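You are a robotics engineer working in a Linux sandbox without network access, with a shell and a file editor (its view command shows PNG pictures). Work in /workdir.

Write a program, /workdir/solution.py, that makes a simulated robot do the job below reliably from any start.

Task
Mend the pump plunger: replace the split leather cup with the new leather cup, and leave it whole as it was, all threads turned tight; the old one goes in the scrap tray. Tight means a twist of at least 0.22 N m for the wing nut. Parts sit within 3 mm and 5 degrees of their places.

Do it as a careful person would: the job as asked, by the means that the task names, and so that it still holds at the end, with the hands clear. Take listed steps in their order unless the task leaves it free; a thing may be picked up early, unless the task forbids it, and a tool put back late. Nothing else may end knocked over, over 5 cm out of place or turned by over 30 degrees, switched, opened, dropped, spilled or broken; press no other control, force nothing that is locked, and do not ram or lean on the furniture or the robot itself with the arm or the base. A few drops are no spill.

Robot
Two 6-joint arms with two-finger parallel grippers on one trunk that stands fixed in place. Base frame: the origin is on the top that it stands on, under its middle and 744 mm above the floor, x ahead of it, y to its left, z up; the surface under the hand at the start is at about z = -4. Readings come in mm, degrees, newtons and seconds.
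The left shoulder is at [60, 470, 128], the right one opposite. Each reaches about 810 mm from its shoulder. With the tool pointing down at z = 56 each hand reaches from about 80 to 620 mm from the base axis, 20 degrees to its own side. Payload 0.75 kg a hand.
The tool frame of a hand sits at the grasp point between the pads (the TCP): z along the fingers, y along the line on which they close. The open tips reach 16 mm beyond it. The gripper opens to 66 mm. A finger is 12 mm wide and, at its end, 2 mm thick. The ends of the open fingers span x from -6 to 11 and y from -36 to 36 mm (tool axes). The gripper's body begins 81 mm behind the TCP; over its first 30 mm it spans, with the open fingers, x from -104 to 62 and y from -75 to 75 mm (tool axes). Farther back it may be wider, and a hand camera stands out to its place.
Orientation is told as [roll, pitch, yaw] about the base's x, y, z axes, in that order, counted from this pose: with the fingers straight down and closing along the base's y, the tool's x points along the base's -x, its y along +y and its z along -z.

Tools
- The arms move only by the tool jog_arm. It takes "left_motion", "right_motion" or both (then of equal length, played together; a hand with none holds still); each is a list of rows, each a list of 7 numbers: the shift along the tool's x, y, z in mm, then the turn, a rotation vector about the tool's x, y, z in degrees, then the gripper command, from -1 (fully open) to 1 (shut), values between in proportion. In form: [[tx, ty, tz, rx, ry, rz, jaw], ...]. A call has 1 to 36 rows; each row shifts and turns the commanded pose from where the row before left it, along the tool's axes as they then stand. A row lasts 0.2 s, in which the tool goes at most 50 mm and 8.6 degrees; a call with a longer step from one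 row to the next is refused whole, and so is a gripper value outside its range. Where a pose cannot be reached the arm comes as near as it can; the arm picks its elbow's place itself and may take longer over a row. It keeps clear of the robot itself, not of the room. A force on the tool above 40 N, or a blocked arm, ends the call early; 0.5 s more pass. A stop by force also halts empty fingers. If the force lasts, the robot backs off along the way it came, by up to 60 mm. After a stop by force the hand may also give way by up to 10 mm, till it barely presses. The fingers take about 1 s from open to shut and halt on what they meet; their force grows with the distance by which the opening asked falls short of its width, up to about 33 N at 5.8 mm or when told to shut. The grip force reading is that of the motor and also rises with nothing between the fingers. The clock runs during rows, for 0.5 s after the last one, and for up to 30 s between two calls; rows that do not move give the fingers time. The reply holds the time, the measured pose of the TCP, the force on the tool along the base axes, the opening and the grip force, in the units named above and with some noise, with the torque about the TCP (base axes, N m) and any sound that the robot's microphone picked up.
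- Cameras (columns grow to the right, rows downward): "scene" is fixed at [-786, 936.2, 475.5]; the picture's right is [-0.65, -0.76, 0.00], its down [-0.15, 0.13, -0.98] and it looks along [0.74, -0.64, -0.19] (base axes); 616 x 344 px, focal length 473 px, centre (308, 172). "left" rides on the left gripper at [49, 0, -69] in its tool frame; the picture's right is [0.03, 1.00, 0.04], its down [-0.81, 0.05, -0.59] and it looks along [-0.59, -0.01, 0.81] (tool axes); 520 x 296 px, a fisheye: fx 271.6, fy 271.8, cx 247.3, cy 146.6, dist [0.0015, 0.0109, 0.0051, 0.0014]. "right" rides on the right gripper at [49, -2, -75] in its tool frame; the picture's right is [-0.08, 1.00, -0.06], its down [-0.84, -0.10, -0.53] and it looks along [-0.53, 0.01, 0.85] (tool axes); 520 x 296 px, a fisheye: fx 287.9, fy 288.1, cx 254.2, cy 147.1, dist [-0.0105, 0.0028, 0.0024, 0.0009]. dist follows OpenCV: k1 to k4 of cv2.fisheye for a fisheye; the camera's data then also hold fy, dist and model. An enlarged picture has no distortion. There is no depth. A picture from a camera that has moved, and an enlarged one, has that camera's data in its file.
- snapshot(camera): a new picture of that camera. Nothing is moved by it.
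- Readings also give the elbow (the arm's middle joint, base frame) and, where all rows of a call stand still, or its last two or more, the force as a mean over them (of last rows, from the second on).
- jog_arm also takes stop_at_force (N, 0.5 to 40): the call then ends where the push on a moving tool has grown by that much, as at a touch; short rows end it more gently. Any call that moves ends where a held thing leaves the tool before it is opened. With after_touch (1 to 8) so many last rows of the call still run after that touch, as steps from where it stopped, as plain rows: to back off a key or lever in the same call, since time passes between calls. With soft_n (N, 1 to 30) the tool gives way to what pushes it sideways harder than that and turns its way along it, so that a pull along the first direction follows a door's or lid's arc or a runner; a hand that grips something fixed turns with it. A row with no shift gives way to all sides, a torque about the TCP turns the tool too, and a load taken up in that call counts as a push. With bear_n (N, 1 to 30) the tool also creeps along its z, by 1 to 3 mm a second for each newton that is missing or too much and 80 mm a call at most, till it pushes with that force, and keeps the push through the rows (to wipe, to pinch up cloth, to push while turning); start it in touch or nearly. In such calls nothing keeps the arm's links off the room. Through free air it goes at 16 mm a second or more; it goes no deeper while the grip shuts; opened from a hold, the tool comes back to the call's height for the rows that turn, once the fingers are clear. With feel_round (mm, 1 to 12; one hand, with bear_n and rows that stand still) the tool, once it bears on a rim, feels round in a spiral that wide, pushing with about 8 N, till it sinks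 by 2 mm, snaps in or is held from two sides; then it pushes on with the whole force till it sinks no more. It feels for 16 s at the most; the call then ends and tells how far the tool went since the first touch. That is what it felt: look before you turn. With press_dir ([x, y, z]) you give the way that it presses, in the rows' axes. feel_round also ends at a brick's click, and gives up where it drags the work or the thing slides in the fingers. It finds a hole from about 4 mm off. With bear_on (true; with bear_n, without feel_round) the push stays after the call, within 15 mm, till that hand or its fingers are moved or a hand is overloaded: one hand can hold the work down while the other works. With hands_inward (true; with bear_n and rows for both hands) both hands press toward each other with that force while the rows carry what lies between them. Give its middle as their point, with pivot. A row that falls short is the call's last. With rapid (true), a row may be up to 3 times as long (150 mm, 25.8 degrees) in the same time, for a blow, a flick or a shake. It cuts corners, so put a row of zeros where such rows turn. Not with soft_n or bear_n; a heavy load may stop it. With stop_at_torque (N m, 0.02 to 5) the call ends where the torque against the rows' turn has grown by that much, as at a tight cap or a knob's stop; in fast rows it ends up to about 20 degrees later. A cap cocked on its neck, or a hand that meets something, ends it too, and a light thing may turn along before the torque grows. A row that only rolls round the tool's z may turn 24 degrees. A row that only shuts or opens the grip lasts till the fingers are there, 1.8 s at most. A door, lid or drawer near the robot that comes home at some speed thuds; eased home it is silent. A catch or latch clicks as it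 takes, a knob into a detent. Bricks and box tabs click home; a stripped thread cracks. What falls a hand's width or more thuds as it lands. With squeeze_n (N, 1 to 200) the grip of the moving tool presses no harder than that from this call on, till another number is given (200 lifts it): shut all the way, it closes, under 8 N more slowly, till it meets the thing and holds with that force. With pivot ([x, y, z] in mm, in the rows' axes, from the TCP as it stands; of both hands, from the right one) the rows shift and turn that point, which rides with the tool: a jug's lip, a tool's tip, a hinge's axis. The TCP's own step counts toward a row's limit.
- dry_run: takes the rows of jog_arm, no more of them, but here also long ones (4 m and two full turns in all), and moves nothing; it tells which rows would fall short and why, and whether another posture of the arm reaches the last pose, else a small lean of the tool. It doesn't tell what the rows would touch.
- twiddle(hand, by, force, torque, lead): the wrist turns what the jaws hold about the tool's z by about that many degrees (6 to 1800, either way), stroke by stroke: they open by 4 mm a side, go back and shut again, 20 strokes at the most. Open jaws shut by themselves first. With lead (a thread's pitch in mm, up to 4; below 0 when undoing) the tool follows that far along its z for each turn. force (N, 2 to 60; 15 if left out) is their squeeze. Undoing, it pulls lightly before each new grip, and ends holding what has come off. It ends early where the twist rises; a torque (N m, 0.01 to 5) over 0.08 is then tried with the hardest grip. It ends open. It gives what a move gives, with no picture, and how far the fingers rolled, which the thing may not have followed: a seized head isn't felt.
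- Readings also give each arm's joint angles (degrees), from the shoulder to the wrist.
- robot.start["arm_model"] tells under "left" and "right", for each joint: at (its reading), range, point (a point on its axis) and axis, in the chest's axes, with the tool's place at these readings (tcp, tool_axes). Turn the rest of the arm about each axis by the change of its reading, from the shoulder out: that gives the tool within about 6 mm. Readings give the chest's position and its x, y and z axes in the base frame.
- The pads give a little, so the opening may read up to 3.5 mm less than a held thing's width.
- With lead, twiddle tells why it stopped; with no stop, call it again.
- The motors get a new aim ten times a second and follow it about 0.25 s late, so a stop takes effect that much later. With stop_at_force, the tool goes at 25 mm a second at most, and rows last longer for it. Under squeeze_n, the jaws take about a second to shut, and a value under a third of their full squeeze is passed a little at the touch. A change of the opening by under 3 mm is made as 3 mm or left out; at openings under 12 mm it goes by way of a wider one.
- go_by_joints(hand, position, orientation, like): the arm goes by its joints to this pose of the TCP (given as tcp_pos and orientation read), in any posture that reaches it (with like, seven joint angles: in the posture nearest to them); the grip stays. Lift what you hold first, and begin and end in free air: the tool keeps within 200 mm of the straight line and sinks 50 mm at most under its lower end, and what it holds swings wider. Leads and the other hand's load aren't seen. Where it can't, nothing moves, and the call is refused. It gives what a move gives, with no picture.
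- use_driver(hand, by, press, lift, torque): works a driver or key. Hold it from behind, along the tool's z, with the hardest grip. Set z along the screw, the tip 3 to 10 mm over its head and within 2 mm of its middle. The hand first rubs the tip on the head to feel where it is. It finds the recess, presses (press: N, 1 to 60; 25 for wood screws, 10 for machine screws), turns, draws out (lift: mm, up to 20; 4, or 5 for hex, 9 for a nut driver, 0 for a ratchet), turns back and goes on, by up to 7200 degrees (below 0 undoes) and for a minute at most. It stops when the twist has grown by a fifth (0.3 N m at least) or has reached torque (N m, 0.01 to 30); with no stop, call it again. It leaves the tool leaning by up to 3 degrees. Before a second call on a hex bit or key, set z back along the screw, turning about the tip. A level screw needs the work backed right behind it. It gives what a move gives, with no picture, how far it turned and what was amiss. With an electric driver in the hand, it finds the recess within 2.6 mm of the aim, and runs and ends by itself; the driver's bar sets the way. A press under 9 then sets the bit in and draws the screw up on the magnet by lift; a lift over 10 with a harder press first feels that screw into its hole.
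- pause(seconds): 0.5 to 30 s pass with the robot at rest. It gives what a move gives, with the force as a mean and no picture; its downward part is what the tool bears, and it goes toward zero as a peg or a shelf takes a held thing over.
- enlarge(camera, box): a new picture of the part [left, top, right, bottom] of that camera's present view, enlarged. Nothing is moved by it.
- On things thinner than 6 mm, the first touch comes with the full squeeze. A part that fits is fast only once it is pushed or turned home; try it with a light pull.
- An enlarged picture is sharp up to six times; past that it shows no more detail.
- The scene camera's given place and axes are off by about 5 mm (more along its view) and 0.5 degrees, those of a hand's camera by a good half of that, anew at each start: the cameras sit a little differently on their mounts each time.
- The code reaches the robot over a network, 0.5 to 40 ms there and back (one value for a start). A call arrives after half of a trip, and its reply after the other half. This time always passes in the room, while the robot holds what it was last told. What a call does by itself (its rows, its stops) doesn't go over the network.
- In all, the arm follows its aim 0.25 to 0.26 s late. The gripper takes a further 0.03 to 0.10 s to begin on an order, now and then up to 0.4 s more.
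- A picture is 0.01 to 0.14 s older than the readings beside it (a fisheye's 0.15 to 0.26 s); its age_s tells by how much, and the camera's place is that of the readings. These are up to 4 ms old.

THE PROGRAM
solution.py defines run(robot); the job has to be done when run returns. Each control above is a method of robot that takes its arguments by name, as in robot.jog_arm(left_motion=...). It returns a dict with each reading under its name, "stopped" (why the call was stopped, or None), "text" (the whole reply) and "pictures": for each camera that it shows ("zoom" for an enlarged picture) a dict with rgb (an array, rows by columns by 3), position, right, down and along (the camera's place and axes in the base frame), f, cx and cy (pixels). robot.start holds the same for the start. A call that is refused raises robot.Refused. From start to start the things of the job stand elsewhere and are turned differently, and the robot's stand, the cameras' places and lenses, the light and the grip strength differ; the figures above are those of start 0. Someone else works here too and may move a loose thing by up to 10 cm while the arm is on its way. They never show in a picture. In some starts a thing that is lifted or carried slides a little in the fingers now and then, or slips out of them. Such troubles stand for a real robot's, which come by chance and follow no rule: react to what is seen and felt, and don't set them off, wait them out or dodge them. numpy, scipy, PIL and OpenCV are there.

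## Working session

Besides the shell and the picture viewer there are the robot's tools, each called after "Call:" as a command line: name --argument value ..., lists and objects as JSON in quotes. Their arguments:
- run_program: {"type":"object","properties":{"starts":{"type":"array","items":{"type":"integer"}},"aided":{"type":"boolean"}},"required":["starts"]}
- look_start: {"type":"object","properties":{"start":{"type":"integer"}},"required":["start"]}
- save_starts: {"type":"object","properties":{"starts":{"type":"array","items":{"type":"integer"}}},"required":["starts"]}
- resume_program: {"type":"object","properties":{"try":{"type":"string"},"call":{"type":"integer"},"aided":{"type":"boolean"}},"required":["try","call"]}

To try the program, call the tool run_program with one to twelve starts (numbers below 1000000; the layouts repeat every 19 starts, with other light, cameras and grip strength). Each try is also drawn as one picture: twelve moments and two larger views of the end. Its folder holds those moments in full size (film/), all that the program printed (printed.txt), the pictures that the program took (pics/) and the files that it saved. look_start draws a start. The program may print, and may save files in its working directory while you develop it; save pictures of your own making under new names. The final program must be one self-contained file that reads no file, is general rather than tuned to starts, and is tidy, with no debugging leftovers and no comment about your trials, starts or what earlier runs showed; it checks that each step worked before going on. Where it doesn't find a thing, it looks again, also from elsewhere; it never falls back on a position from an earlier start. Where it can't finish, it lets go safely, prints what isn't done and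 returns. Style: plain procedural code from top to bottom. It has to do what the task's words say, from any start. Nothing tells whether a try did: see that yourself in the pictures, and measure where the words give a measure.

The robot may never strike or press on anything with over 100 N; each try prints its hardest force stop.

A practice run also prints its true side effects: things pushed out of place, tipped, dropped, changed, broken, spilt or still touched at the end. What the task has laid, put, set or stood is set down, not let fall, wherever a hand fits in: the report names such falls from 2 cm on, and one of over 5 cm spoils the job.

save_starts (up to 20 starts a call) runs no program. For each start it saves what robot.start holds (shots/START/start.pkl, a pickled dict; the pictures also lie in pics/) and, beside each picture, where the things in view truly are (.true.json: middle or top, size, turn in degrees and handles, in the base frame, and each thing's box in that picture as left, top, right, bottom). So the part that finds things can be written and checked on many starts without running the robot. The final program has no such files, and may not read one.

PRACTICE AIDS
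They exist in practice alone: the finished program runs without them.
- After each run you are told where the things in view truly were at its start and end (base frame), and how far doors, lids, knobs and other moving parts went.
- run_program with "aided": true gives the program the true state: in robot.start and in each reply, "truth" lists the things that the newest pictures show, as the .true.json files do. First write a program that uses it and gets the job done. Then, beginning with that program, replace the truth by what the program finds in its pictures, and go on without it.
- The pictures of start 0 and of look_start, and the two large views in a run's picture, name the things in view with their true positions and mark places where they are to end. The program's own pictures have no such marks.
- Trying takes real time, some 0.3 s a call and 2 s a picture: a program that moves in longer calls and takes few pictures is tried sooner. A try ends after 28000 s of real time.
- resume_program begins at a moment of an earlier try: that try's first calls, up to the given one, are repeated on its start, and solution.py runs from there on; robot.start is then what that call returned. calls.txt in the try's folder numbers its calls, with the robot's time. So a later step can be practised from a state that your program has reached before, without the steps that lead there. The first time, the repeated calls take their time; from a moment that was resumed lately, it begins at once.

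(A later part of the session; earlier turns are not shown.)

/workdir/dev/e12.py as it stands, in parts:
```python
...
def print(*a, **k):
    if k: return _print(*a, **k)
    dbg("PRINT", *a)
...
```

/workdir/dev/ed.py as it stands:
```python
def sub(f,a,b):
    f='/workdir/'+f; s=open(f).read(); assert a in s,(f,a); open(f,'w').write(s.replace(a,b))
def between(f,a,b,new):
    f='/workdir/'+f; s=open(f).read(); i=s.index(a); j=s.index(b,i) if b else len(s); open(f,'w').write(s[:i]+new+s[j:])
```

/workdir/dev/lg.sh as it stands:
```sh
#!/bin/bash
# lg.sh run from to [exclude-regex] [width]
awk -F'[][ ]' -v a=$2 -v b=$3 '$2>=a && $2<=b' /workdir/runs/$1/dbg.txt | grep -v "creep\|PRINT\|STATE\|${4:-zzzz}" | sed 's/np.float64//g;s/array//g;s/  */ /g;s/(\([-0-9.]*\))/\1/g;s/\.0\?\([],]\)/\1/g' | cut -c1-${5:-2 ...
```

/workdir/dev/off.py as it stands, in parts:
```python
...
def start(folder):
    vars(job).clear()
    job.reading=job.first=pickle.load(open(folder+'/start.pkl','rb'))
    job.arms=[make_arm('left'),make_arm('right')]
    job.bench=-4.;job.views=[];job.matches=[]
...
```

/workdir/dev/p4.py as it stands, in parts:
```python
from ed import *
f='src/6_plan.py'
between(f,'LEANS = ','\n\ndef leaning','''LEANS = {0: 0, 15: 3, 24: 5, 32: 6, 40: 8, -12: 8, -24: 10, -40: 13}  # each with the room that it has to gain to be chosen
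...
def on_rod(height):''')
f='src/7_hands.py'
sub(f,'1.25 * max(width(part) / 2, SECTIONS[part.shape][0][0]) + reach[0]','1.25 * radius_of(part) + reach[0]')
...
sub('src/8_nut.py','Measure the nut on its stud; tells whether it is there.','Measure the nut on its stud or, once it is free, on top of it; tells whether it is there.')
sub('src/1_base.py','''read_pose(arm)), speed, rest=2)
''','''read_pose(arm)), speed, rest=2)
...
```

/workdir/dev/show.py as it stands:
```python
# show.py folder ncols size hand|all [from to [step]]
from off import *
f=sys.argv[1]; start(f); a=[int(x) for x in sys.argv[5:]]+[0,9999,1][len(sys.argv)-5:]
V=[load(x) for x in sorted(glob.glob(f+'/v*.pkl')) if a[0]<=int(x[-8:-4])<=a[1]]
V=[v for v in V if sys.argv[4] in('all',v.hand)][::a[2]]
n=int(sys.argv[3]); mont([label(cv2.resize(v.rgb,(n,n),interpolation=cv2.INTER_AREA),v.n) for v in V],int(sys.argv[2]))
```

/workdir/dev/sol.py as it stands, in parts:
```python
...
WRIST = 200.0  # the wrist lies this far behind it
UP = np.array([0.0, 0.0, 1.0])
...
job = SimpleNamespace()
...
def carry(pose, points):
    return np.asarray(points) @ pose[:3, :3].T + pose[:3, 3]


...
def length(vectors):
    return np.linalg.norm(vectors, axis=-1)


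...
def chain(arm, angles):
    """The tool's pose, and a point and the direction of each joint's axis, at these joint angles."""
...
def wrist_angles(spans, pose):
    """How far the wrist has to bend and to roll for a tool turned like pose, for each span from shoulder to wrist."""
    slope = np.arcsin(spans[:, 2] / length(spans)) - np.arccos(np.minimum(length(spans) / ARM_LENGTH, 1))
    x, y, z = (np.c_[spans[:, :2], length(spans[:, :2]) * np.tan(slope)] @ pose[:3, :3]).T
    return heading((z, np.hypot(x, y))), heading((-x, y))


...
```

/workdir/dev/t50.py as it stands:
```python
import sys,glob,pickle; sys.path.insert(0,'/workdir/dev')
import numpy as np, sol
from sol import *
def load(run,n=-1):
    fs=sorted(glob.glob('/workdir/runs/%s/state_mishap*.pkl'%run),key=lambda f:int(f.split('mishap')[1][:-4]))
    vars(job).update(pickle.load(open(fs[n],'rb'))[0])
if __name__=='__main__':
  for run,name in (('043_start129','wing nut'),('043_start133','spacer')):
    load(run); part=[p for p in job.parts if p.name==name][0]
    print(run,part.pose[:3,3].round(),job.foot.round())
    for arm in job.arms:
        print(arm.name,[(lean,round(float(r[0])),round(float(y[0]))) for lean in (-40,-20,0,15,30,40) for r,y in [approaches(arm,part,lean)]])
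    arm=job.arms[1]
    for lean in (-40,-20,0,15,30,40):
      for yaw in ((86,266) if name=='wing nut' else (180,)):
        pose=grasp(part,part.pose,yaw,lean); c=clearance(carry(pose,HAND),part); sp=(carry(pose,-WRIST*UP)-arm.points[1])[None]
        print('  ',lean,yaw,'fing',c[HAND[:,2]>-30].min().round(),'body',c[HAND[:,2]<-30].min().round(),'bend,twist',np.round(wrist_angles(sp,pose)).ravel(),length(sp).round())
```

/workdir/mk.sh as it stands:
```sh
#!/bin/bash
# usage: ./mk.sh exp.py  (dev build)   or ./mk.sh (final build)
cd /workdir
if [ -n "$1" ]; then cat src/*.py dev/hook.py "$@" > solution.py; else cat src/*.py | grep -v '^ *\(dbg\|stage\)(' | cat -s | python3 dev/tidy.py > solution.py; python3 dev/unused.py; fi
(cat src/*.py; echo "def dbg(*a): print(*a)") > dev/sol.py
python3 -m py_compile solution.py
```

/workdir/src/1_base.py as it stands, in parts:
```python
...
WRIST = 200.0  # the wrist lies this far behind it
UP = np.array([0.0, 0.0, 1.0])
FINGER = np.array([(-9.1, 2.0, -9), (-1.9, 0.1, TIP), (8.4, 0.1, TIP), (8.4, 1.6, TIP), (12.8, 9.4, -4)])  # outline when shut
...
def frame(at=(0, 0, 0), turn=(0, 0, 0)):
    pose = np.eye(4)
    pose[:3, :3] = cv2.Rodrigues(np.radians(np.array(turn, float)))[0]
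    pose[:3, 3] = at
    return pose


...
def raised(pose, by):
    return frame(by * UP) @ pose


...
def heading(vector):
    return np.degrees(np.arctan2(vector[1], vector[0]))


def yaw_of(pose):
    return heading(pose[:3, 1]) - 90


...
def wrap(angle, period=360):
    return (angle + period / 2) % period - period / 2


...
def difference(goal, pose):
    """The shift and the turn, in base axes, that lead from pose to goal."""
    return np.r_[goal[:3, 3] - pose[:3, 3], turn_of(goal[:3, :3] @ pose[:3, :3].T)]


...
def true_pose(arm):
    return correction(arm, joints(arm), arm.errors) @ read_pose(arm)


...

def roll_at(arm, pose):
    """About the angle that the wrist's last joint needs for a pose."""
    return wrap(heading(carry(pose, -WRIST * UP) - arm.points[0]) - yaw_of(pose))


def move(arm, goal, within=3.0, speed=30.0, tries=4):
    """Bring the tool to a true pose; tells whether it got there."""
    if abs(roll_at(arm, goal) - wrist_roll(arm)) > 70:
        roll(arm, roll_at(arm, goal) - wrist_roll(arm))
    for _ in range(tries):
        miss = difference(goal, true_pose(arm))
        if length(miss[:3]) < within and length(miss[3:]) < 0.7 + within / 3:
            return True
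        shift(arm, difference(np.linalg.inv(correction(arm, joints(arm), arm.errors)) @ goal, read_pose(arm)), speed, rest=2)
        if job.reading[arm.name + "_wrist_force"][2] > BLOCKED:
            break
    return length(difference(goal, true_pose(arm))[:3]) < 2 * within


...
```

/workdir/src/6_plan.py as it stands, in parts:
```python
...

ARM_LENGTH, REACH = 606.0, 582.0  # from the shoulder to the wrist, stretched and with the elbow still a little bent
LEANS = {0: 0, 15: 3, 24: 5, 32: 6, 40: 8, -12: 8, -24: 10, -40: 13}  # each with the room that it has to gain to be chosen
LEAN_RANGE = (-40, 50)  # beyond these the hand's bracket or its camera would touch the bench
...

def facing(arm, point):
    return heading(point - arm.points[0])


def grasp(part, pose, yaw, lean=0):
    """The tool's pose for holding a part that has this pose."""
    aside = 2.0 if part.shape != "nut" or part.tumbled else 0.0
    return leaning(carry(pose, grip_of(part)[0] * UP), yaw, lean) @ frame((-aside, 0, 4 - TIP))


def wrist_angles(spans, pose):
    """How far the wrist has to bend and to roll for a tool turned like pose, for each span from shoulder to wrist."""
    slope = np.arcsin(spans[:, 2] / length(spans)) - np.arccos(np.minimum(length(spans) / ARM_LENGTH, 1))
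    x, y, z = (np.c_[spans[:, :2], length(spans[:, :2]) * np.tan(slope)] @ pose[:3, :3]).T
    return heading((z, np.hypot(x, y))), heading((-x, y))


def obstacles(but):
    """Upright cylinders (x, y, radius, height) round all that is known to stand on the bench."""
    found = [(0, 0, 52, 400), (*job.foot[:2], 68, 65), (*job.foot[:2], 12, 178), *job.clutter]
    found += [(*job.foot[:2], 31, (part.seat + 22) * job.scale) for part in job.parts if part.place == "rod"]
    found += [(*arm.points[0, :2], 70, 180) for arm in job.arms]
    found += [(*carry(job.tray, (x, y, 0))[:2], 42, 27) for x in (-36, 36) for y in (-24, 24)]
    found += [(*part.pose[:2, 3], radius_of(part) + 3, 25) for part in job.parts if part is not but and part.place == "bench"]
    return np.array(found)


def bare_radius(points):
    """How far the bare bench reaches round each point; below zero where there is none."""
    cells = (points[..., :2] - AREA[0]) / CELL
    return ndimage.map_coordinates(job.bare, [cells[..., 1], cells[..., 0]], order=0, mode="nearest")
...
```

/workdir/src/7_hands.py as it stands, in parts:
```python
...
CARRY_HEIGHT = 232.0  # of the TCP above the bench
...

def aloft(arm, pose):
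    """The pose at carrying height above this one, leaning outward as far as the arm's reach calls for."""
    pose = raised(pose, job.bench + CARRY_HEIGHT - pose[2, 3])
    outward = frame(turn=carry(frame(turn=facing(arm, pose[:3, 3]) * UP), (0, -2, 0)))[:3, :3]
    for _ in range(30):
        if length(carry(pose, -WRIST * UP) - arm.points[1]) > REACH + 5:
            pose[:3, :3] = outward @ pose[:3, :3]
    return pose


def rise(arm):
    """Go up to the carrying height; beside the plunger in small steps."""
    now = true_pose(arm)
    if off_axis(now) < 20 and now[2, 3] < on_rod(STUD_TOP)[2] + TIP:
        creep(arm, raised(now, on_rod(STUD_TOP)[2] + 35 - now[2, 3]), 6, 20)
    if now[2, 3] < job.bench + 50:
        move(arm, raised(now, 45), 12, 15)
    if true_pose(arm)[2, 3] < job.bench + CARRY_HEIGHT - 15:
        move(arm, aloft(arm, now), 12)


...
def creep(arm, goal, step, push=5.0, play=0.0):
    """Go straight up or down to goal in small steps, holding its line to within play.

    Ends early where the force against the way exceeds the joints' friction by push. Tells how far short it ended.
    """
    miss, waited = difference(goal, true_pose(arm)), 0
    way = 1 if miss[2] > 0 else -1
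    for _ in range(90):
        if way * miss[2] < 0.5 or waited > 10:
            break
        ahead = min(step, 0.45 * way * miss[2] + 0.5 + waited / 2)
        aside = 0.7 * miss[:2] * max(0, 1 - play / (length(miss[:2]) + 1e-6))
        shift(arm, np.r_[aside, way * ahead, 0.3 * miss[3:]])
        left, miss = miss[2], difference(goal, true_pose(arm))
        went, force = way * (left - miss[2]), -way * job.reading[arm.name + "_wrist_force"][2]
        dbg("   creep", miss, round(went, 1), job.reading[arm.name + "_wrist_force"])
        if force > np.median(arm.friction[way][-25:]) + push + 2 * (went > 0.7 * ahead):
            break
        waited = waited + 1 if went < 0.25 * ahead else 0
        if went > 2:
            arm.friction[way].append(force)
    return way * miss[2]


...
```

Call:
run_program --starts '[135,136,138,139,140,141,142,143,144,145,146,147]' --aided true

```text
start 135: the program ran to its end; ended at 1812 s after 1516 calls; force stops 0; side effects: none; picture: runs/048_start135/film.png
truly, at the start (base frame, mm): leather cup middle [273.0, 59.0, 88.0], turned -90.0 degrees; leather cup middle [244.0, 164.0, -1.0], turned 86.0 degrees; brass follower middle [273.0, 59.0, 127.0], turned -90.0 degrees; steel collar middle [273.0, 59.0, 139.0], turned -90.0 degrees; wing nut middle [273.0, 59.0, 156.0], turned -90.0 degrees; split leather cup middle [273.0, 59.0, 110.0], turned -90.0 degrees; scrap top [338.0, -215.0, -5.0], turned -83.0 degrees; scrap tray middle [338.0, -215.0, 3.0], turned -83.0 degrees; plunger leaflet middle [531.0, 182.0, 116.0], turned -73.0 degrees
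truly, at the end (base frame, mm): leather cup middle [273.0, 60.0, 88.0], turned -96.0 degrees; brass spacer middle [273.0, 60.0, 105.0], turned -96.0 degrees; leather cup middle [273.0, 59.0, 110.0], turned -60.0 degrees; brass follower middle [273.0, 59.0, 126.0], turned -92.0 degrees; steel collar middle [272.0, 59.0, 139.0], turned -106.0 degrees; wing nut middle [273.0, 59.0, 155.0], turned 157.0 degrees; split leather cup middle [336.0, -215.0, 3.0], turned -162.0 degrees; scrap top [338.0, -215.0, -5.0], turned -83.0 degrees; scrap tray middle [338.0, -215.0, 3.0], turned -83.0 degrees; plunger leaflet middle [531.0, 182.0, 116.0], turned -73.0 degrees

start 136: the program ran to its end; ended at 1584 s after 1279 calls; force stops 0; side effects: none; picture: runs/048_start136/film.png
truly, at the start (base frame, mm): leather cup middle [155.0, -121.0, 94.0], turned 97.0 degrees; brass spacer middle [155.0, -121.0, 112.0], turned 97.0 degrees; leather cup middle [293.0, -157.0, 1.0], turned -160.0 degrees; brass follower middle [155.0, -121.0, 135.0], turned 97.0 degrees; steel collar middle [155.0, -121.0, 148.0], turned 97.0 degrees; wing nut middle [155.0, -121.0, 165.0], turned 97.0 degrees; split leather cup middle [155.0, -121.0, 118.0], turned 97.0 degrees; scrap top [257.0, 117.0, -4.0], turned 104.0 degrees
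truly, at the end (base frame, mm): leather cup middle [155.0, -121.0, 94.0], turned 97.0 degrees; brass spacer middle [155.0, -121.0, 112.0], turned 97.0 degrees; leather cup middle [155.0, -121.0, 118.0], turned -114.0 degrees; brass follower middle [155.0, -121.0, 135.0], turned 97.0 degrees; steel collar middle [155.0, -121.0, 148.0], turned 88.0 degrees; wing nut middle [155.0, -121.0, 165.0], turned -64.0 degrees; split leather cup middle [256.0, 116.0, 5.0], turned -36.0 degrees; scrap top [257.0, 117.0, -4.0], turned 104.0 degrees; scrap tray middle [257.0, 117.0, 6.0], turned 104.0 degrees

start 138: the program ran to its end; ended at 2077 s after 1623 calls; force stops 0; side effects: none; picture: runs/048_start138/film.png
truly, at the start (base frame, mm): leather cup middle [139.0, -55.0, 92.0], turned 84.0 degrees; leather cup middle [259.0, -151.0, 4.0], turned -12.0 degrees; brass follower middle [139.0, -55.0, 130.0], turned 84.0 degrees; steel collar middle [139.0, -55.0, 143.0], turned 84.0 degrees; wing nut middle [139.0, -55.0, 159.0], turned 84.0 degrees; split leather cup middle [139.0, -55.0, 114.0], turned 84.0 degrees; scrap top [291.0, 93.0, 0.0], turned 63.0 degrees; scrap tray middle [291.0, 93.0, 8.0], turned 63.0 degrees
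truly, at the end (base frame, mm): leather cup middle [139.0, -55.0, 92.0], turned 84.0 degrees; leather cup middle [139.0, -55.0, 114.0], turned 9.0 degrees; brass follower middle [139.0, -55.0, 130.0], turned 81.0 degrees; steel collar middle [138.0, -56.0, 143.0], turned 83.0 degrees; wing nut middle [139.0, -55.0, 159.0], turned -106.0 degrees; split leather cup middle [291.0, 94.0, 8.0], turned 96.0 degrees; scrap top [290.0, 93.0, 0.0], turned 63.0 degrees; scrap tray middle [290.0, 93.0, 8.0], turned 63.0 degrees

start 139: the program ran to its end; ended at 2002 s after 1578 calls; force stops 0; side effects: none; picture: runs/048_start139/film.png
truly, at the start (base frame, mm): leather cup middle [167.0, -2.0, 88.0], turned 85.0 degrees; leather cup middle [215.0, -165.0, 3.0], turned 67.0 degrees; brass follower middle [167.0, -2.0, 125.0], turned 85.0 degrees; steel collar middle [167.0, -2.0, 137.0], turned 85.0 degrees; wing nut middle [167.0, -2.0, 156.0], turned 176.0 degrees; split leather cup middle [167.0, -2.0, 110.0], turned 85.0 degrees; scrap top [160.0, 170.0, -1.0], turned 62.0 degrees; scrap tray middle [160.0, 170.0, 8.0], turned 62.0 degrees
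truly, at the end (base frame, mm): leather cup middle [167.0, -2.0, 88.0], turned 84.0 degrees; leather cup middle [167.0, -3.0, 110.0], turned 100.0 degrees; brass follower middle [167.0, -3.0, 125.0], turned 83.0 degrees; steel collar middle [167.0, -3.0, 137.0], turned 83.0 degrees; wing nut middle [167.0, -2.0, 153.0], turned -172.0 degrees; split leather cup middle [158.0, 172.0, 7.0], turned 98.0 degrees; scrap top [160.0, 170.0, -1.0], turned 62.0 degrees; scrap tray middle [160.0, 170.0, 8.0], turned 62.0 degrees

start 140: the program ran to its end; ended at 944 s after 799 calls; force stops 1, the hardest at 40 N; side effects: none; picture: runs/048_start140/film.png
truly, at the start (base frame, mm): leather cup middle [295.0, 11.0, 92.0], turned -88.0 degrees; leather cup middle [356.0, 128.0, 5.0], turned -139.0 degrees; brass follower middle [295.0, 11.0, 129.0], turned -88.0 degrees; steel collar middle [295.0, 11.0, 141.0], turned -88.0 degrees; wing nut middle [295.0, 11.0, 159.0], turned -53.0 degrees; split leather cup middle [295.0, 11.0, 113.0], turned -88.0 degrees; scrap top [250.0, -158.0, 2.0], turned -89.0 degrees; scrap tray middle [250.0, -158.0, 11.0], turned -89.0 degrees; plunger leaflet middle [575.0, 47.0, 123.0], turned -84.0 degrees
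truly, at the end (base frame, mm): leather cup middle [294.0, 12.0, 92.0], turned -88.0 degrees; brass spacer middle [294.0, 12.0, 108.0], turned -88.0 degrees; leather cup middle [295.0, 12.0, 113.0], turned 129.0 degrees; brass follower middle [183.0, 207.0, 5.0], turned -86.0 degrees; steel collar middle [170.0, 107.0, 2.0], turned -131.0 degrees; wing nut middle [242.0, 150.0, 9.0], turned -120.0 degrees; split leather cup middle [251.0, -159.0, 10.0], turned 19.0 degrees; scrap top [250.0, -158.0, 2.0], turned -89.0 degrees; scrap tray middle [250.0, -158.0, 11.0], turned -89.0 degrees; plunger leaflet middle [575.0, 47.0, 123.0], turned -84.0 degrees
Giving up: the follower does not get to the rod. Not done: build up the plunger with the new cup; turn the wing nut tight.
The left hand is not clear: the left hand does not get to where it has to.

start 141: the program ran to its end; ended at 2121 s after 1760 calls; force stops 0; side effects: none; picture: runs/048_start141/film.png
truly, at the start (base frame, mm): leather cup middle [286.0, 231.0, 2.0], turned -9.0 degrees; leather cup middle [276.0, 25.0, 105.0], turned -88.0 degrees; brass follower middle [276.0, 25.0, 120.0], turned -88.0 degrees; steel collar middle [276.0, 25.0, 132.0], turned -88.0 degrees; wing nut middle [276.0, 25.0, 147.0], turned 128.0 degrees; split leather cup middle [276.0, 25.0, 84.0], turned -88.0 degrees; scrap top [253.0, -235.0, -1.0], turned -106.0 degrees; scrap tray middle [253.0, -235.0, 9.0], turned -106.0 degrees; plunger leaflet middle [556.0, 55.0, 127.0], turned -80.0 degrees
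truly, at the end (base frame, mm): leather cup middle [276.0, 25.0, 84.0], turned -29.0 degrees; leather cup middle [276.0, 25.0, 105.0], turned 36.0 degrees; brass follower middle [276.0, 25.0, 120.0], turned 43.0 degrees; steel collar middle [276.0, 24.0, 131.0], turned -77.0 degrees; wing nut middle [276.0, 25.0, 146.0], turned -54.0 degrees; split leather cup middle [253.0, -235.0, 7.0], turned -48.0 degrees; scrap top [253.0, -235.0, -1.0], turned -106.0 degrees; scrap tray middle [253.0, -235.0, 9.0], turned -106.0 degrees

start 142: the program ran to its end; ended at 1095 s after 919 calls; force stops 0; side effects: none; picture: runs/048_start142/film.png
truly, at the start (base frame, mm): leather cup middle [218.0, 75.0, 86.0], turned -89.0 degrees; leather cup middle [244.0, 192.0, -2.0], turned 93.0 degrees; brass follower middle [218.0, 75.0, 124.0], turned -89.0 degrees; steel collar middle [218.0, 75.0, 137.0], turned -89.0 degrees; wing nut middle [218.0, 75.0, 153.0], turned -11.0 degrees; split leather cup middle [218.0, 75.0, 108.0], turned -89.0 degrees; scrap top [158.0, -166.0, -6.0], turned -54.0 degrees; plunger leaflet middle [509.0, 213.0, 129.0], turned -98.0 degrees
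truly, at the end (base frame, mm): leather cup middle [218.0, 74.0, 86.0], turned -89.0 degrees; brass spacer middle [218.0, 74.0, 103.0], turned -89.0 degrees; leather cup middle [218.0, 75.0, 108.0], turned -35.0 degrees; brass follower middle [218.0, 75.0, 124.0], turned -91.0 degrees; steel collar middle [218.0, 75.0, 137.0], turned -161.0 degrees; wing nut middle [218.0, 75.0, 153.0], turned -162.0 degrees; split leather cup middle [156.0, -170.0, 2.0], turned -170.0 degrees; scrap top [158.0, -166.0, -6.0], turned -54.0 degrees; plunger leaflet middle [509.0, 213.0, 129.0], turned -98.0 degrees; scrap tray middle [158.0, -166.0, 2.0], turned -54.0 degrees

start 143: the program ran to its end; ended at 2321 s after 1916 calls; force stops 0; side effects: none; picture: runs/048_start143/film.png
truly, at the start (base frame, mm): leather cup middle [270.0, 193.0, 0.0], turned 141.0 degrees; brass spacer middle [180.0, 42.0, 99.0], turned -83.0 degrees; leather cup middle [180.0, 42.0, 103.0], turned -83.0 degrees; brass follower middle [180.0, 42.0, 118.0], turned -83.0 degrees; steel collar middle [180.0, 42.0, 130.0], turned -83.0 degrees; wing nut middle [180.0, 42.0, 146.0], turned 46.0 degrees; split leather cup middle [180.0, 42.0, 83.0], turned -83.0 degrees; scrap top [96.0, -214.0, -4.0], turned -118.0 degrees; plunger leaflet middle [443.0, 103.0, 122.0], turned -86.0 degrees
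truly, at the end (base frame, mm): leather cup middle [179.0, 42.0, 83.0], turned 144.0 degrees; brass spacer middle [180.0, 42.0, 99.0], turned -178.0 degrees; leather cup middle [179.0, 43.0, 103.0], turned -81.0 degrees; brass follower middle [180.0, 42.0, 118.0], turned -83.0 degrees; steel collar middle [179.0, 42.0, 130.0], turned -83.0 degrees; wing nut middle [180.0, 42.0, 145.0], turned 100.0 degrees; split leather cup middle [95.0, -215.0, 4.0], turned 87.0 degrees; scrap top [96.0, -214.0, -4.0], turned -118.0 degrees; scrap tray middle [96.0, -214.0, 5.0], turned -118.0 degrees; plunger leaflet middle [443.0, 103.0, 122.0], turned -86.0 degrees

start 144: the program ran to its end; ended at 2334 s after 1977 calls; force stops 0; side effects: none; picture: runs/048_start144/film.png
truly, at the start (base frame, mm): leather cup middle [183.0, 56.0, 3.0], turned 49.0 degrees; leather cup middle [265.0, 163.0, 120.0], turned -84.0 degrees; brass follower middle [265.0, 163.0, 137.0], turned -84.0 degrees; steel collar middle [265.0, 163.0, 150.0], turned -84.0 degrees; wing nut middle [265.0, 163.0, 169.0], turned -77.0 degrees; split leather cup middle [265.0, 163.0, 97.0], turned -84.0 degrees; scrap top [313.0, -134.0, -2.0], turned -60.0 degrees; plunger leaflet middle [554.0, 250.0, 134.0], turned -99.0 degrees
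truly, at the end (base frame, mm): leather cup middle [265.0, 163.0, 97.0], turned -168.0 degrees; brass spacer middle [266.0, 162.0, 115.0], turned -86.0 degrees; leather cup middle [265.0, 163.0, 120.0], turned -80.0 degrees; brass follower middle [266.0, 163.0, 137.0], turned -29.0 degrees; steel collar middle [265.0, 163.0, 150.0], turned -71.0 degrees; wing nut middle [265.0, 163.0, 167.0], turned 115.0 degrees; split leather cup middle [312.0, -136.0, 7.0], turned -144.0 degrees; scrap top [313.0, -134.0, -2.0], turned -60.0 degrees; plunger leaflet middle [554.0, 250.0, 134.0], turned -99.0 degrees; scrap tray middle [313.0, -134.0, 7.0], turned -60.0 degrees

start 145: the program ran to its end; ended at 1561 s after 1293 calls; force stops 0; side effects: none; picture: runs/048_start145/film.png
truly, at the start (base frame, mm): leather cup middle [261.0, 8.0, 97.0], turned -95.0 degrees; leather cup middle [304.0, 105.0, 5.0], turned 139.0 degrees; brass follower middle [261.0, 8.0, 137.0], turned -95.0 degrees; steel collar middle [261.0, 8.0, 150.0], turned -95.0 degrees; wing nut middle [261.0, 8.0, 169.0], turned 100.0 degrees; split leather cup middle [261.0, 8.0, 120.0], turned -95.0 degrees; scrap top [158.0, -144.0, 0.0], turned -112.0 degrees; scrap tray middle [158.0, -144.0, 8.0], turned -112.0 degrees; plunger leaflet middle [533.0, 78.0, 133.0], turned -91.0 degrees
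truly, at the end (base frame, mm): leather cup middle [261.0, 8.0, 97.0], turned -95.0 degrees; brass spacer middle [261.0, 8.0, 115.0], turned -95.0 degrees; leather cup middle [261.0, 8.0, 120.0], turned 13.0 degrees; brass follower middle [261.0, 8.0, 137.0], turned -95.0 degrees; steel collar middle [261.0, 8.0, 150.0], turned -95.0 degrees; wing nut middle [261.0, 8.0, 167.0], turned 43.0 degrees; split leather cup middle [156.0, -145.0, 8.0], turned 1.0 degrees; scrap top [158.0, -144.0, 0.0], turned -112.0 degrees; scrap tray middle [158.0, -144.0, 8.0], turned -112.0 degrees

start 146: the program ran to its end; ended at 1876 s after 1464 calls; force stops 0; side effects: none; picture: runs/048_start146/film.png
truly, at the start (base frame, mm): leather cup middle [120.0, 89.0, 85.0], turned -93.0 degrees; leather cup middle [18.0, 181.0, 4.0], turned -17.0 degrees; brass follower middle [120.0, 89.0, 121.0], turned -93.0 degrees; steel collar middle [120.0, 89.0, 132.0], turned -93.0 degrees; wing nut middle [120.0, 89.0, 147.0], turned -93.0 degrees; split leather cup middle [120.0, 89.0, 106.0], turned -93.0 degrees; scrap top [164.0, -215.0, 0.0], turned -104.0 degrees; plunger leaflet middle [320.0, 88.0, 121.0], turned -82.0 degrees; shed mug middle [540.0, -540.0, 48.0], turned 11.0 degrees; scrap tray middle [164.0, -215.0, 8.0], turned -104.0 degrees
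truly, at the end (base frame, mm): leather cup middle [120.0, 89.0, 85.0], turned -93.0 degrees; brass spacer middle [120.0, 89.0, 101.0], turned -94.0 degrees; leather cup middle [120.0, 89.0, 106.0], turned 126.0 degrees; brass follower middle [120.0, 89.0, 121.0], turned 40.0 degrees; steel collar middle [119.0, 89.0, 132.0], turned -94.0 degrees; wing nut middle [120.0, 89.0, 147.0], turned -124.0 degrees; split leather cup middle [166.0, -216.0, 7.0], turned -125.0 degrees; scrap top [164.0, -215.0, 0.0], turned -104.0 degrees; scrap tray middle [164.0, -215.0, 8.0], turned -104.0 degrees; plunger leaflet middle [320.0, 88.0, 121.0], turned -82.0 degrees; shed mug middle [540.0, -540.0, 48.0], turned 11.0 degrees

start 147: the program ran to its end; ended at 2023 s after 1563 calls; force stops 0; side effects: none; picture: runs/048_start147/film.png
truly, at the start (base frame, mm): leather cup middle [261.0, 42.0, 85.0], turned -90.0 degrees; leather cup middle [311.0, 125.0, 3.0], turned -17.0 degrees; brass follower middle [261.0, 42.0, 120.0], turned -90.0 degrees; steel collar middle [261.0, 42.0, 132.0], turned -90.0 degrees; wing nut middle [261.0, 42.0, 148.0], turned -12.0 degrees; split leather cup middle [261.0, 42.0, 105.0], turned -90.0 degrees; scrap top [127.0, -130.0, -1.0], turned -118.0 degrees; plunger leaflet middle [502.0, -79.0, 127.0], turned -87.0 degrees; scrap tray middle [127.0, -130.0, 7.0], turned -118.0 degrees
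truly, at the end (base frame, mm): leather cup middle [261.0, 41.0, 85.0], turned -91.0 degrees; leather cup middle [261.0, 41.0, 105.0], turned -7.0 degrees; brass follower middle [261.0, 41.0, 120.0], turned -92.0 degrees; steel collar middle [260.0, 42.0, 132.0], turned -92.0 degrees; wing nut middle [261.0, 42.0, 147.0], turned -91.0 degrees; split leather cup middle [127.0, -131.0, 6.0], turned 39.0 degrees; scrap top [127.0, -130.0, -1.0], turned -118.0 degrees; scrap tray middle [127.0, -130.0, 7.0], turned -118.0 degrees
```

```bash
cd /workdir; grep "MISHAP\|INJECT" runs/048_start140/dbg.txt | cut -c1-130 | head -8; m=$(grep "passed its limit" runs/048_start140/dbg.txt | head -1 | awk -F'[][ ]' '{print $2}'); echo $m; dev/lg.sh 048_start140 $((m-45)) $m "tilted\|ODD" 130 | tail -8; awk -v m=$m '$1>=m-9 && $1<=m+5' runs/048_start140/moves.txt | sed 's/  */ /g' | cut -c1-150 | head -15
```

```text
[403 500] INJECT upper cup z 28 off 151
[405 504] MISHAP upper cup tray injected
[726 884] MISHAP follower rod stopped in row 6 (left hand): the force on the tool passed its limit at 40 N (the readings are from 
[733 890] MISHAP follower rod the left hand does not get to where it has to
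[739 895] MISHAP follower rod the left hand does not get to where it has to
[745 900] MISHAP follower rod the left hand does not get to where it has to
[751 905] MISHAP follower rod the left hand does not get to where it has to
[757 910] MISHAP follower rod the left hand does not get to where it has to
726
[726 884] MISHAP follower rod stopped in row 6 (left hand): the force on the tool passed its limit at 40 N (the readings are from 
717 876.9 l 1 [-0.6 0.3 -6.3 -0. 0.2 0.1] -0.47 -> [295.8, 12.9, 166.1] [1.6, 12.9, -59.7] F [-0.1, 1.7, 0.8] Tz -0.02 gap 48.3 0.0 left hand out of r
718 877.6 l 1 [-0.6 0.3 -6.3 -0. 0.2 0.1] -0.47 -> [295.4, 13.5, 167.2] [1.6, 13.0, -59.7] F [-0.3, 1.8, 0.8] Tz 0.0 gap 48.3 0.0 left hand out of rea
719 878.4 l 1 [-1.1 0.3 -6.4 -0. 0.2 0.1] -0.47 -> [295.3, 14.1, 167.8] [1.6, 13.2, -59.7] F [-0.4, 1.7, 1.3] Tz -0.03 gap 48.3 0.2 left hand out of r
720 879.1 l 1 [-1.4 0.2 -6.5 -0. 0.2 0.1] -0.47 -> [295.2, 14.3, 168.3] [1.6, 13.2, -59.7] F [-1.2, 1.2, 0.5] Tz -0.03 gap 48.3 0.0 left hand out of r
721 879.8 l 1 [-1.6 0.1 -6.5 -0. 0.2 0.1] -0.47 -> [294.9, 14.2, 169.0] [1.5, 13.0, -59.8] F [-0.6, 1.7, -0.5] Tz 0.05 gap 48.3 0.1 left hand out of r
722 880.6 l 1 [-1.7 0.4 -6.5 -0. 0.2 0. ] -0.47 -> [294.8, 14.3, 169.1] [1.5, 13.0, -59.8] F [-0.2, 1.2, -0.5] Tz 0.07 gap 48.3 0.0 left hand out of r
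723 881.3 l 1 [-1.8 0.4 -6.6 -0. 0.2 0. ] -0.47 -> [294.7, 14.5, 169.2] [1.5, 13.1, -59.8] F [0.4, -0.1, -0.5] Tz 0.01 gap 48.3 0.0 left hand out of r
724 882.0 l 1 [-1.9 0.4 -6.6 -0. 0.2 0. ] -0.47 -> [294.7, 14.5, 169.2] [1.5, 13.1, -59.8] F [-0.6, 0.8, -1.3] Tz 0.02 gap 48.3 0.0 left hand out of r
725 882.7 l 1 [-1.9 0.4 -6.6 -0. 0.2 0. ] -0.47 -> [294.6, 14.7, 169.2] [1.5, 13.2, -59.8] F [-0.9, 0.4, -1.1] Tz 0.02 gap 48.3 0.1 left hand out of r
726 884.3 l 6 [ 5.8 0.6 -77.8 0.1 -19. 0.1] -0.47 -> [295.3, 12.3, 227.2] [1.7, 3.2, -60.4] F [10.7, -18.7, 14.4] Tz -0.05 gap 48.3 0.2 stopped in row
727 885.3 l 2 [0. 0. 0. 0. 0. 0.] -0.35 -> [294.9, 12.1, 226.1] [1.5, 3.3, -60.5] F [11.3, -21.7, 16.2] Tz 0.03 gap 44.2 0.1
728 886.7 l 2 [0. 0. 0. 0. 0. 0.] -1.0 -> [295.2, 12.0, 224.6] [1.6, 3.5, -60.4] F [14.1, -27.0, 19.3] Tz -0.06 gap 65.9 0.1
729 887.6 r 2 [0. 0. 0. 0. 0. 0.] -1.0 -> [278.0, -404.2, 326.5] [0.2, -1.5, 19.8] F [-2.0, 1.1, -1.8] Tz -0.05 gap 65.6 0.1
730 888.3 l 23 [274.7 269.9 -85.4 2.5 -2.4 -43.3] -1.0 -> [295.2, 12.0, 224.6] [1.6, 3.5, -60.4] F [12.9, -26.0, 18.9] Tz -0.06 gap 65.9 0.1 left hand
731 889.1 l 23 [274.7 269.9 -85.5 2.5 -2.4 -43.3] -1.0 -> [295.2, 12.0, 224.6] [1.6, 3.5, -60.4] F [14.1, -26.6, 19.3] Tz -0.02 gap 65.9 0.0 left hand
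```

```bash
cd /workdir && dev/lg.sh 048_start140 600 726 "tilted\|ODD" 130 | tail -5; grep ODD runs/048_start140/dbg.txt | awk -F'[][ ]' '$2>600' | sed -n '1p;$p' | cut -c1-420; m=$(grep "out of r" runs/048_start140/moves.txt | awk '$1>600{print $1; exit}'); awk -v m=$m '$1>=m-6 && $1<=m+3' runs/048_start140/moves.txt | sed 's/  */ /g' | cut -c1-140; grep -c "out of r" runs/04[138]*/moves.txt | grep -v ":0" | sed 's/.*start//; s/.moves.txt//' | tr '\n' ' '
```

```text
[664 834] hold new cup [0.69 0.21 9.39] 0.76 was [-0.75 0.26 13.3 ] tilt 3 gap 55.0 54.9
[664 834] put_on new cup [ 0.14 -0.49 3.02]
[672 840] seated [ 0.3 -0.82 0.41] 0.75
[672 840] pick_up follower left [185.71 206.77 -0.89] [44.25] 300 0
[726 884] MISHAP follower rod stopped in row 6 (left hand): the force on the tool passed its limit at 40 N (the readings are from 
[676 843] ODD ['left hand out of reach, approached as far as the arm can: row 1 (row 1: joint 5 at its end (1 is at the shoulder); short by 4.0 mm and 0.0 degrees)']
[798 942] ODD ['left hand out of reach, approached as far as the arm can: row 1 (row 1: joint 3, 5 at its end (1 is at the shoulder); short by 19.0 mm and 2.0 degrees)']
670 839.2 l 1 [ 1. 0.4 -1.5 -0.1 0.1 0. ] -1.0 -> [298.2, 10.1, 136.6] [1.6, 13.3, -59.9] F [1.9, -3.6, 1.5] Tz -0.01 gap 65.9 0.0
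671 839.9 l 1 [ 0.5 0.5 -1.6 -0.1 0.1 0. ] -1.0 -> [298.0, 10.8, 141.6] [1.6, 13.5, -59.9] F [-12.1, 21.6, -5.9] Tz 0.03 gap 65.9 0.1
673 842.0 l 2 [0. 0. 0. 0. 0. 0.] -0.47 -> [297.3, 10.5, 139.7] [1.6, 13.7, -60.0] F [-7.2, 11.3, -2.2] Tz 0.01 gap 48.3 0.1
674 842.7 l 1 [ 1.4 0.2 -5.8 0. -0. -0. ] -0.47 -> [297.9, 11.5, 147.8] [1.6, 13.5, -59.8] F [-10.8, 19.4, -5.7] Tz 0.01 gap 48.3 0.1
675 843.4 l 1 [ 1. -0.5 -5.9 -0. 0.1 0.1] -0.47 -> [298.1, 11.0, 154.0] [1.6, 13.5, -59.8] F [-5.0, 9.2, -1.9] Tz 0.05 gap 48.3 0.1
676 844.2 l 1 [ 1.4 -0.5 -5.9 -0. 0.1 0. ] -0.47 -> [297.8, 11.1, 155.6] [1.6, 13.4, -59.8] F [-2.5, 7.7, -1.0] Tz 0.01 gap 48.3 0.1 left ha
677 845.0 l 1 [ 1.2 -0.3 -5.9 -0. 0.1 0. ] -0.47 -> [297.9, 12.5, 158.8] [1.8, 13.4, -59.8] F [0.7, -0.3, 3.2] Tz 0.02 gap 48.3 0.0
678 845.7 l 1 [ 0.4 -0.8 -6.1 0. 0.1 0. ] -0.47 -> [297.8, 12.6, 153.0] [2.0, 14.3, -59.9] F [1.2, -4.0, 1.2] Tz 0.01 gap 48.3 0.0 left hand
679 846.6 l 2 [-0.1 -0.8 -9.2 0.2 -0.9 -0. ] -0.47 -> [297.4, 12.6, 164.5] [1.9, 12.8, -59.9] F [-2.5, 7.2, -0.3] Tz 0.03 gap 48.3 0.1 left 
125:4 136:1 140:76 142:1 144:1 
```

```bash
cd /workdir && dev/lg.sh 048_start140 560 664 "ODD" 130 | tail -14;  grep ODD runs/048_start140/dbg.txt | awk -F'[][ ]' '$2==730 || $2==700' | cut -c1-220; python3 dev/show.py runs/048_start140 6 280 all 590 672; python3 - <<'E'
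import pickle
s=pickle.load(open('/workdir/runs/048_start140/start.pkl','rb')); print(s['arm_model']['left']['range'])
E
```

```text
[577 755] pick_up new cup left [358.43 127.62 -1.4 ] [21.34] 30 0
[585 766] seen [358.25 128.29 -2.74] 0.83
[597 778] tilted [-0.2 -2.55 -0. ] 0.66 0.71
[597 778] hold new cup [ 0.49 0.48 20.49] 0.71 was [ 2.09 0. 18.88] tilt 3 gap 53.1 54.9
[599 780] tilted [-0.26 0.43 -0. ] 0.71 0.71
[599 780] hold new cup [ 0.6 0.59 20.46] 0.71 was [ 0.49 0.48 20.49] tilt 2 gap 53.1 54.9
[607 792] tilted [ 0.27 2.26 -0. ] 0.56 0.58
[607 792] hold new cup [ 0.57 0.48 20.53] 0.56 was [ 0.6 0.59 20.46] tilt 0 gap 53.1 54.9
[642 818] tilted [ -0.59 -10.26 0. ] 0.53 0.69
[642 818] hold new cup [-0.75 0.26 13.3 ] 0.69 was [ 0.57 0.48 20.53] tilt 11 gap 55.7 54.9
[642 818] put_on new cup [ 0.69 -0.99 11.15]
[664 834] tilted [-1.14 2.6 0. ] 0.7 0.76
[664 834] hold new cup [0.69 0.21 9.39] 0.76 was [-0.75 0.26 13.3 ] tilt 3 gap 55.0 54.9
[664 834] put_on new cup [ 0.14 -0.49 3.02]
[700 863] ODD ['left hand out of reach, approached as far as the arm can: row 2 (row 2: joint 5 at its end (1 is at the shoulder); short by 8.0 mm and 1.0 degrees)']
[730 888] ODD ['left hand out of reach, approached as far as the arm can: row 1 (row 1: joint 3, 5 at its end (1 is at the shoulder); short by 19.0 mm and 2.0 degrees)']
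[[-175.0, 175.0], [-104.0, 70.0], [0.0, 0.0], [2.0, 178.0], [-175.0, 175.0], [-105.0, 126.0], [-175.0, 175.0]]
```

View /workdir/pics/m7.png

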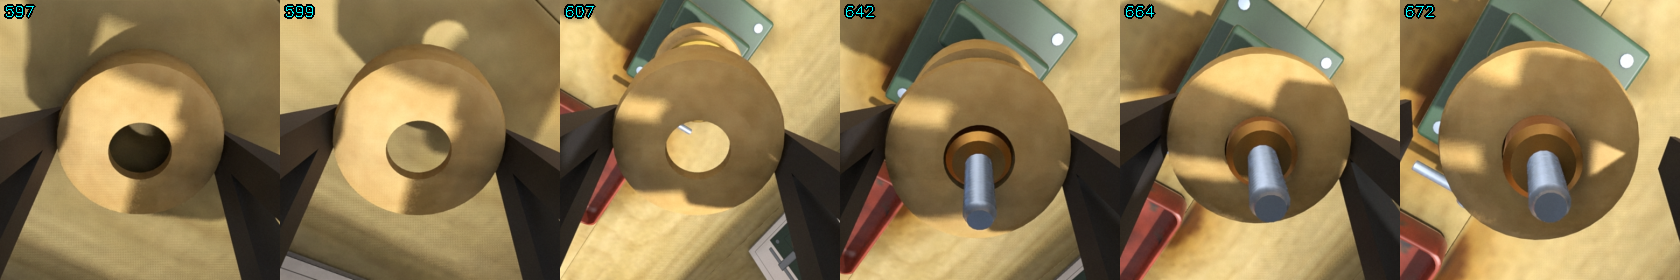

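```bash
cd /workdir && cat > dev/t52.py <<'E'
import warnings; warnings.simplefilter('ignore')
from t50 import *
load('048_start140'); arm=job.arms[0]
print(arm.points[:2].round())
for q in [(0,20,el,0,126,0) for el in (2,10,20,30,40,50,60,90)]:
    pose=chain(arm,np.array(q,float))[0]; sp=(carry(pose,-WRIST*UP)-arm.points[1])[None]
    print(q[2],length(sp).round(),np.round(wrist_angles(sp,pose)[0]),end='; ')
print()
# spans and bends met at looks in ordinary runs
out=[]
for d in sorted(glob.glob('/workdir/runs/048_*')):
    m=[]
    for f in sorted(glob.glob(d+'/v*.pkl'))[::2]:
        v=pickle.load(open(f,'rb')); a=job.arms[v['hand']=='right']; sp=(carry(v['tool'],-WRIST*UP)-a.points[1])[None]
        m.append((length(sp)[0],wrist_angles(sp,v['tool'])[0][0],v['angles'][4],-v['angles'][2]))
    print(d[-3:],np.max(m,0).round(),end=' ')
E
cd dev && python3 t52.py
```

```text
[[ 60. 470.  80.]
 [ 60. 470. 128.]]
2 [604.] [117.]; 10 [606.] [125.]; 20 [604.] [126.]; 30 [598.] [126.]; 40 [587.] [126.]; 50 [572.] [126.]; 60 [552.] [126.]; 90 [469.] [126.]; 
135 [562. 114. 114. -55.] 136 [578. 114. 113. -47.] 138 [586. 115. 115. -41.] 139 [583. 115. 116. -44.] 140 [594. 114. 114. -34.] 141 [565. 116. 117. -54.] 142 [565. 114. 115. -55.] 143 [581. 116. 117. -45.] 144 [553. 116. 115. -60.] 145 [592. 114. 115. -37.] 146 [555. 114. 113. -60.] 147 [569. 114. 113. -51.] 
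```

```bash
cd /workdir && cat > dev/p5.py <<'E'
from ed import *
f='src/6_plan.py'
between(f,'ARM_LENGTH, REACH','LEANS = ','')
between(f,'def facing(','def grasp(','')
between(f,'def wrist_angles(','def obstacles(','')
f='src/1_base.py'
sub(f,'UP = np.array','ARM_LENGTH, REACH = 606.0, 582.0  # from the shoulder to the wrist, stretched and with the elbow still a little bent\nUP = np.array')
between(f,'def roll_at(','    if abs(roll_at(arm, goal)','''def facing(arm, point):
    return heading(point - arm.points[0])


def roll_at(arm, pose):
    """About the angle that the wrist's last joint needs for a pose."""
    return wrap(facing(arm, carry(pose, -WRIST * UP)) - yaw_of(pose))


def wrist_angles(spans, pose):
    """How far the wrist has to bend and to roll for a tool turned like pose, for each span from shoulder to wrist."""
    slope = np.arcsin(spans[:, 2] / length(spans)) - np.arccos(np.minimum(length(spans) / ARM_LENGTH, 1))
    x, y, z = (np.c_[spans[:, :2], length(spans[:, :2]) * np.tan(slope)] @ pose[:3, :3]).T
    return heading((z, np.hypot(x, y))), heading((-x, y))


def reachable(arm, pose):
    """The pose, leaning outward as far as the arm's length and its wrist's range call for."""
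    pose, outward = pose.copy(), frame(turn=carry(frame(turn=facing(arm, pose[:3, 3]) * UP), (0, -2, 0)))
    for _ in range(30):
        span = carry(pose, -WRIST * UP) - arm.points[1]
        if length(span) > REACH + 5 or wrist_angles(span[None], pose)[0] > 120:
            pose[:3, :3] = outward[:3, :3] @ pose[:3, :3]
    return pose


def move(arm, goal, within=3.0, speed=30.0, tries=4):
    """Bring the tool to a true pose; tells whether it got there."""
    goal = reachable(arm, goal)
''')
f='src/7_hands.py'
between(f,'def aloft(','def rise(','''def aloft(pose):
    return raised(pose, job.bench + CARRY_HEIGHT - pose[2, 3])


''')
sub(f,'aloft(arm, ','aloft(')
sub(f,'''    miss, waited = difference(goal, true_pose(arm)), 0
''','''    goal = reachable(arm, goal)
    miss, waited = difference(goal, true_pose(arm)), 0
''')
E
cd dev && python3 p5.py && cd .. && ./mk.sh && grep -n "aloft" solution.py | cut -c1-80; for s in 135 136 138 139 141 142 143 144 145 146 147; do grep -h "MISHAP" runs/048_start$s/dbg.txt | grep -v injected | sed "s/^/$s /; s/; the comm.*//; s/MISHAP //" | cut -c1-110; done; grep -c INJECT runs/048*/dbg.txt | sed 's/.*://' | tr '\n' ' '
```

```text
unused top: []
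attrs never read: set()
1513 lines; longest 150 ; over 130: 14
778:def aloft(pose):
790:        move(arm, aloft(now), 12)
799:            move(arm, aloft(goal), 8)
135 [1224 1416] wing nut rod stopped in row 5 (left hand): the held thing left the tool
138 [655 861] upper cup tray the fingers do not get down to the upper cup
139 [342 474] wing nut bench the wing nut is not where it was
141 [437 591] follower bench stopped in row 1 (left hand): the held thing left the tool
141 [552 757] follower bench stopped in row 1 (left hand): the held thing left the tool
141 [1366 1648] follower rod stopped in row 8 (left hand): the held thing left the tool
143 [548 665] spacer bench the spacer lies out of reach
143 [722 886] lower cup tray the lower cup is not where it was
144 [331 412] follower bench stopped in row 5 (left hand): the held thing left the tool
144 [1644 1937] collar rod stopped in row 7 (left hand): the held thing left the tool
146 [1026 1383] new cup rod the new cup is not where it was
147 [612 792] upper cup tray the upper cup is not where it was
4 4 4 4 1 2 1 4 4 3 4 3 
```

```bash
cd /workdir && for c in "143 440 660" "139 230 450" "138 550 770" "146 920 1130" "147 510 720" "143 700 830"; do set -- $c; echo "== $1"; dev/lg.sh 048_start$1 $2 $3 "ODD\|tilted\|changed\|hold\|lower \|turned\|nut \[\|tray \[\|scrap\|laid" 175 | grep "look_for\|INJECT\|seen\|pick_up" | head -6; done
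```

```text
== 143
[462 552] INJECT spacer z 38 off 266
[548 665] look_for spacer [(([ -9, -471, 18]), 93, 0.4)]
[632 772] look_for spacer [(([-20, 238, -1]), 1, 0.83), (([-20, 238, -1]), 1, 0.83), (([-17, 481, -3]), 89, 0.38)]
== 139
[244 331] INJECT wing nut z 30 off 149
[335 434] pick_up wing nut right [ 104.42 -131.16 4.07] [19.9] -25.149751851375242 -12
[342 474] seen [ 108.64 -137.37 8.95] 0.04
[430 578] pick_up wing nut right [ 41.62 -167.09 4.77] [22.35] -194.72760753634867 0
[439 620] seen [ 42.15 -167.53 5.76] 0.68
== 138
[641 842] pick_up upper cup left [283.46 -60.74 -5.36] [26.97] 45 0
[650 857] seen [283.46 -59.81 -5.6 ] 0.71
[749 974] look_for upper cup [(([283, -60, 2]), 0, 0.77), (([283, -60, 2]), 0, 0.78), (([120, -14, 20]), 7, 0.2), (([-46, -15, 3]), 99, 0.24)]
== 146
[944 1247] look_for upper cup [(([181, -20, 5]), 0, 0.75), (([181, -20, 5]), 0, 0.74), (([570, 178, 33]), 93, 0.14), (([ 446, -392, 7]), 122, 0.51)]
[960 1291] pick_up upper cup right [181.38 -19.78 -3. ] [13.15] 165 0
[966 1304] seen [181.4 -19.48 -4.08] 0.85
[1020 1374] pick_up new cup left [ 13.04 181.04 -2.97] [22.88] 285 0
[1026 1383] seen [ 8.62 182.24 -3.61] 0.07
[1107 1481] look_for new cup [(([-51, 127, 5]), 0, 0.75), (([-51, 127, 5]), 1, 0.73), (([ 4, 190, 32]), 58, 0.13), (([558, 177, 2]), 89, 0.24)]
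== 147
[588 722] look_for upper cup [(([116, 80, 2]), 1, 0.77), (([116, 80, 2]), 1, 0.77), (([ 11, -11, 17]), 125, 0.26), (([-39, -8, 7]), 59, 0.22)]
[605 770] pick_up upper cup right [116.4 80.32 -5.74] [24.38] 75 0
[612 792] seen [114.9 92. -5.38] 0.08
[692 886] look_for upper cup [(([49, 80, 2]), 1, 0.72), (([49, 80, 2]), 0, 0.75), (([181, 18, 14]), 70, 0.12), (([274, 8, 28]), 9, 0.23)]
[712 960] pick_up upper cup left [49.12 80.46 -6.1 ] [13.96] 195 40
[719 972] seen [49.57 80.45 -6.15] 0.72
== 143
[722 886] seen [319.21 -30.78 -6.21] 0.05
```

```bash
cd /workdir && awk -F'[][ ]' '$2>=650 && $2<=655' runs/048_start138/dbg.txt | grep creep | sed 's/  */ /g' | cut -c1-100; dev/lg.sh 048_start138 749 800 "tilted\|look_for\|scrap" 120 | head -5; grep -h "do not get down\|in the way" runs/0[34]*/dbg.txt | grep MISHAP | cut -c1-90 | sed 's/^\[[^]]*\]//' | sort | uniq -c
```

```text
[651 858] creep [ 0.37 -0.25 -28.73 -0.01 -0.14 0.04] 3.9 [13.0, -27.8, -0.3]
[652 859] creep [ -0.46 0.84 -27.36 0.5 0.04 0.08] 1.4 [10.4, -23.1, 0.2]
[653 860] creep [ 0.08 -0.92 -21.87 0.15 -0. 0.05] 5.5 [0.5, -2.3, -4.4]
[654 860] creep [ -1.08 -0.26 -23.64 0.31 0.27 0.03] -1.8 [-7.6, 15.1, -1.2]
[655 861] creep [ -1.66 0.95 -23.64 0.6 0.39 0.13] -0.0 [1.0, -0.7, 5.1]
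[771 1028] tray [288. 93. -4.78] [289.83 95.01 -4.78] 63 0.74
[773 1046] pick_up upper cup left [283.2 -60.34 -5.73] [22.65] 75 0
[782 1061] seen [283.55 -59.88 -5.58] 0.69
[793 1073] hold upper cup [ 0.74 -0.08 18.79] 0.56 was [ 1.16 0. 18.24] tilt 0 gap 54.0 56.4
[795 1075] hold upper cup [ 0.44 -0.14 18.42] 0.61 was [ 0.74 -0.08 18.79] tilt 0 gap 54.0 56.4
      1  MISHAP upper cup tray the fingers do not get down to the upper cup
     11  MISHAP wing nut rod the fingers do not get down to the wing nut
```

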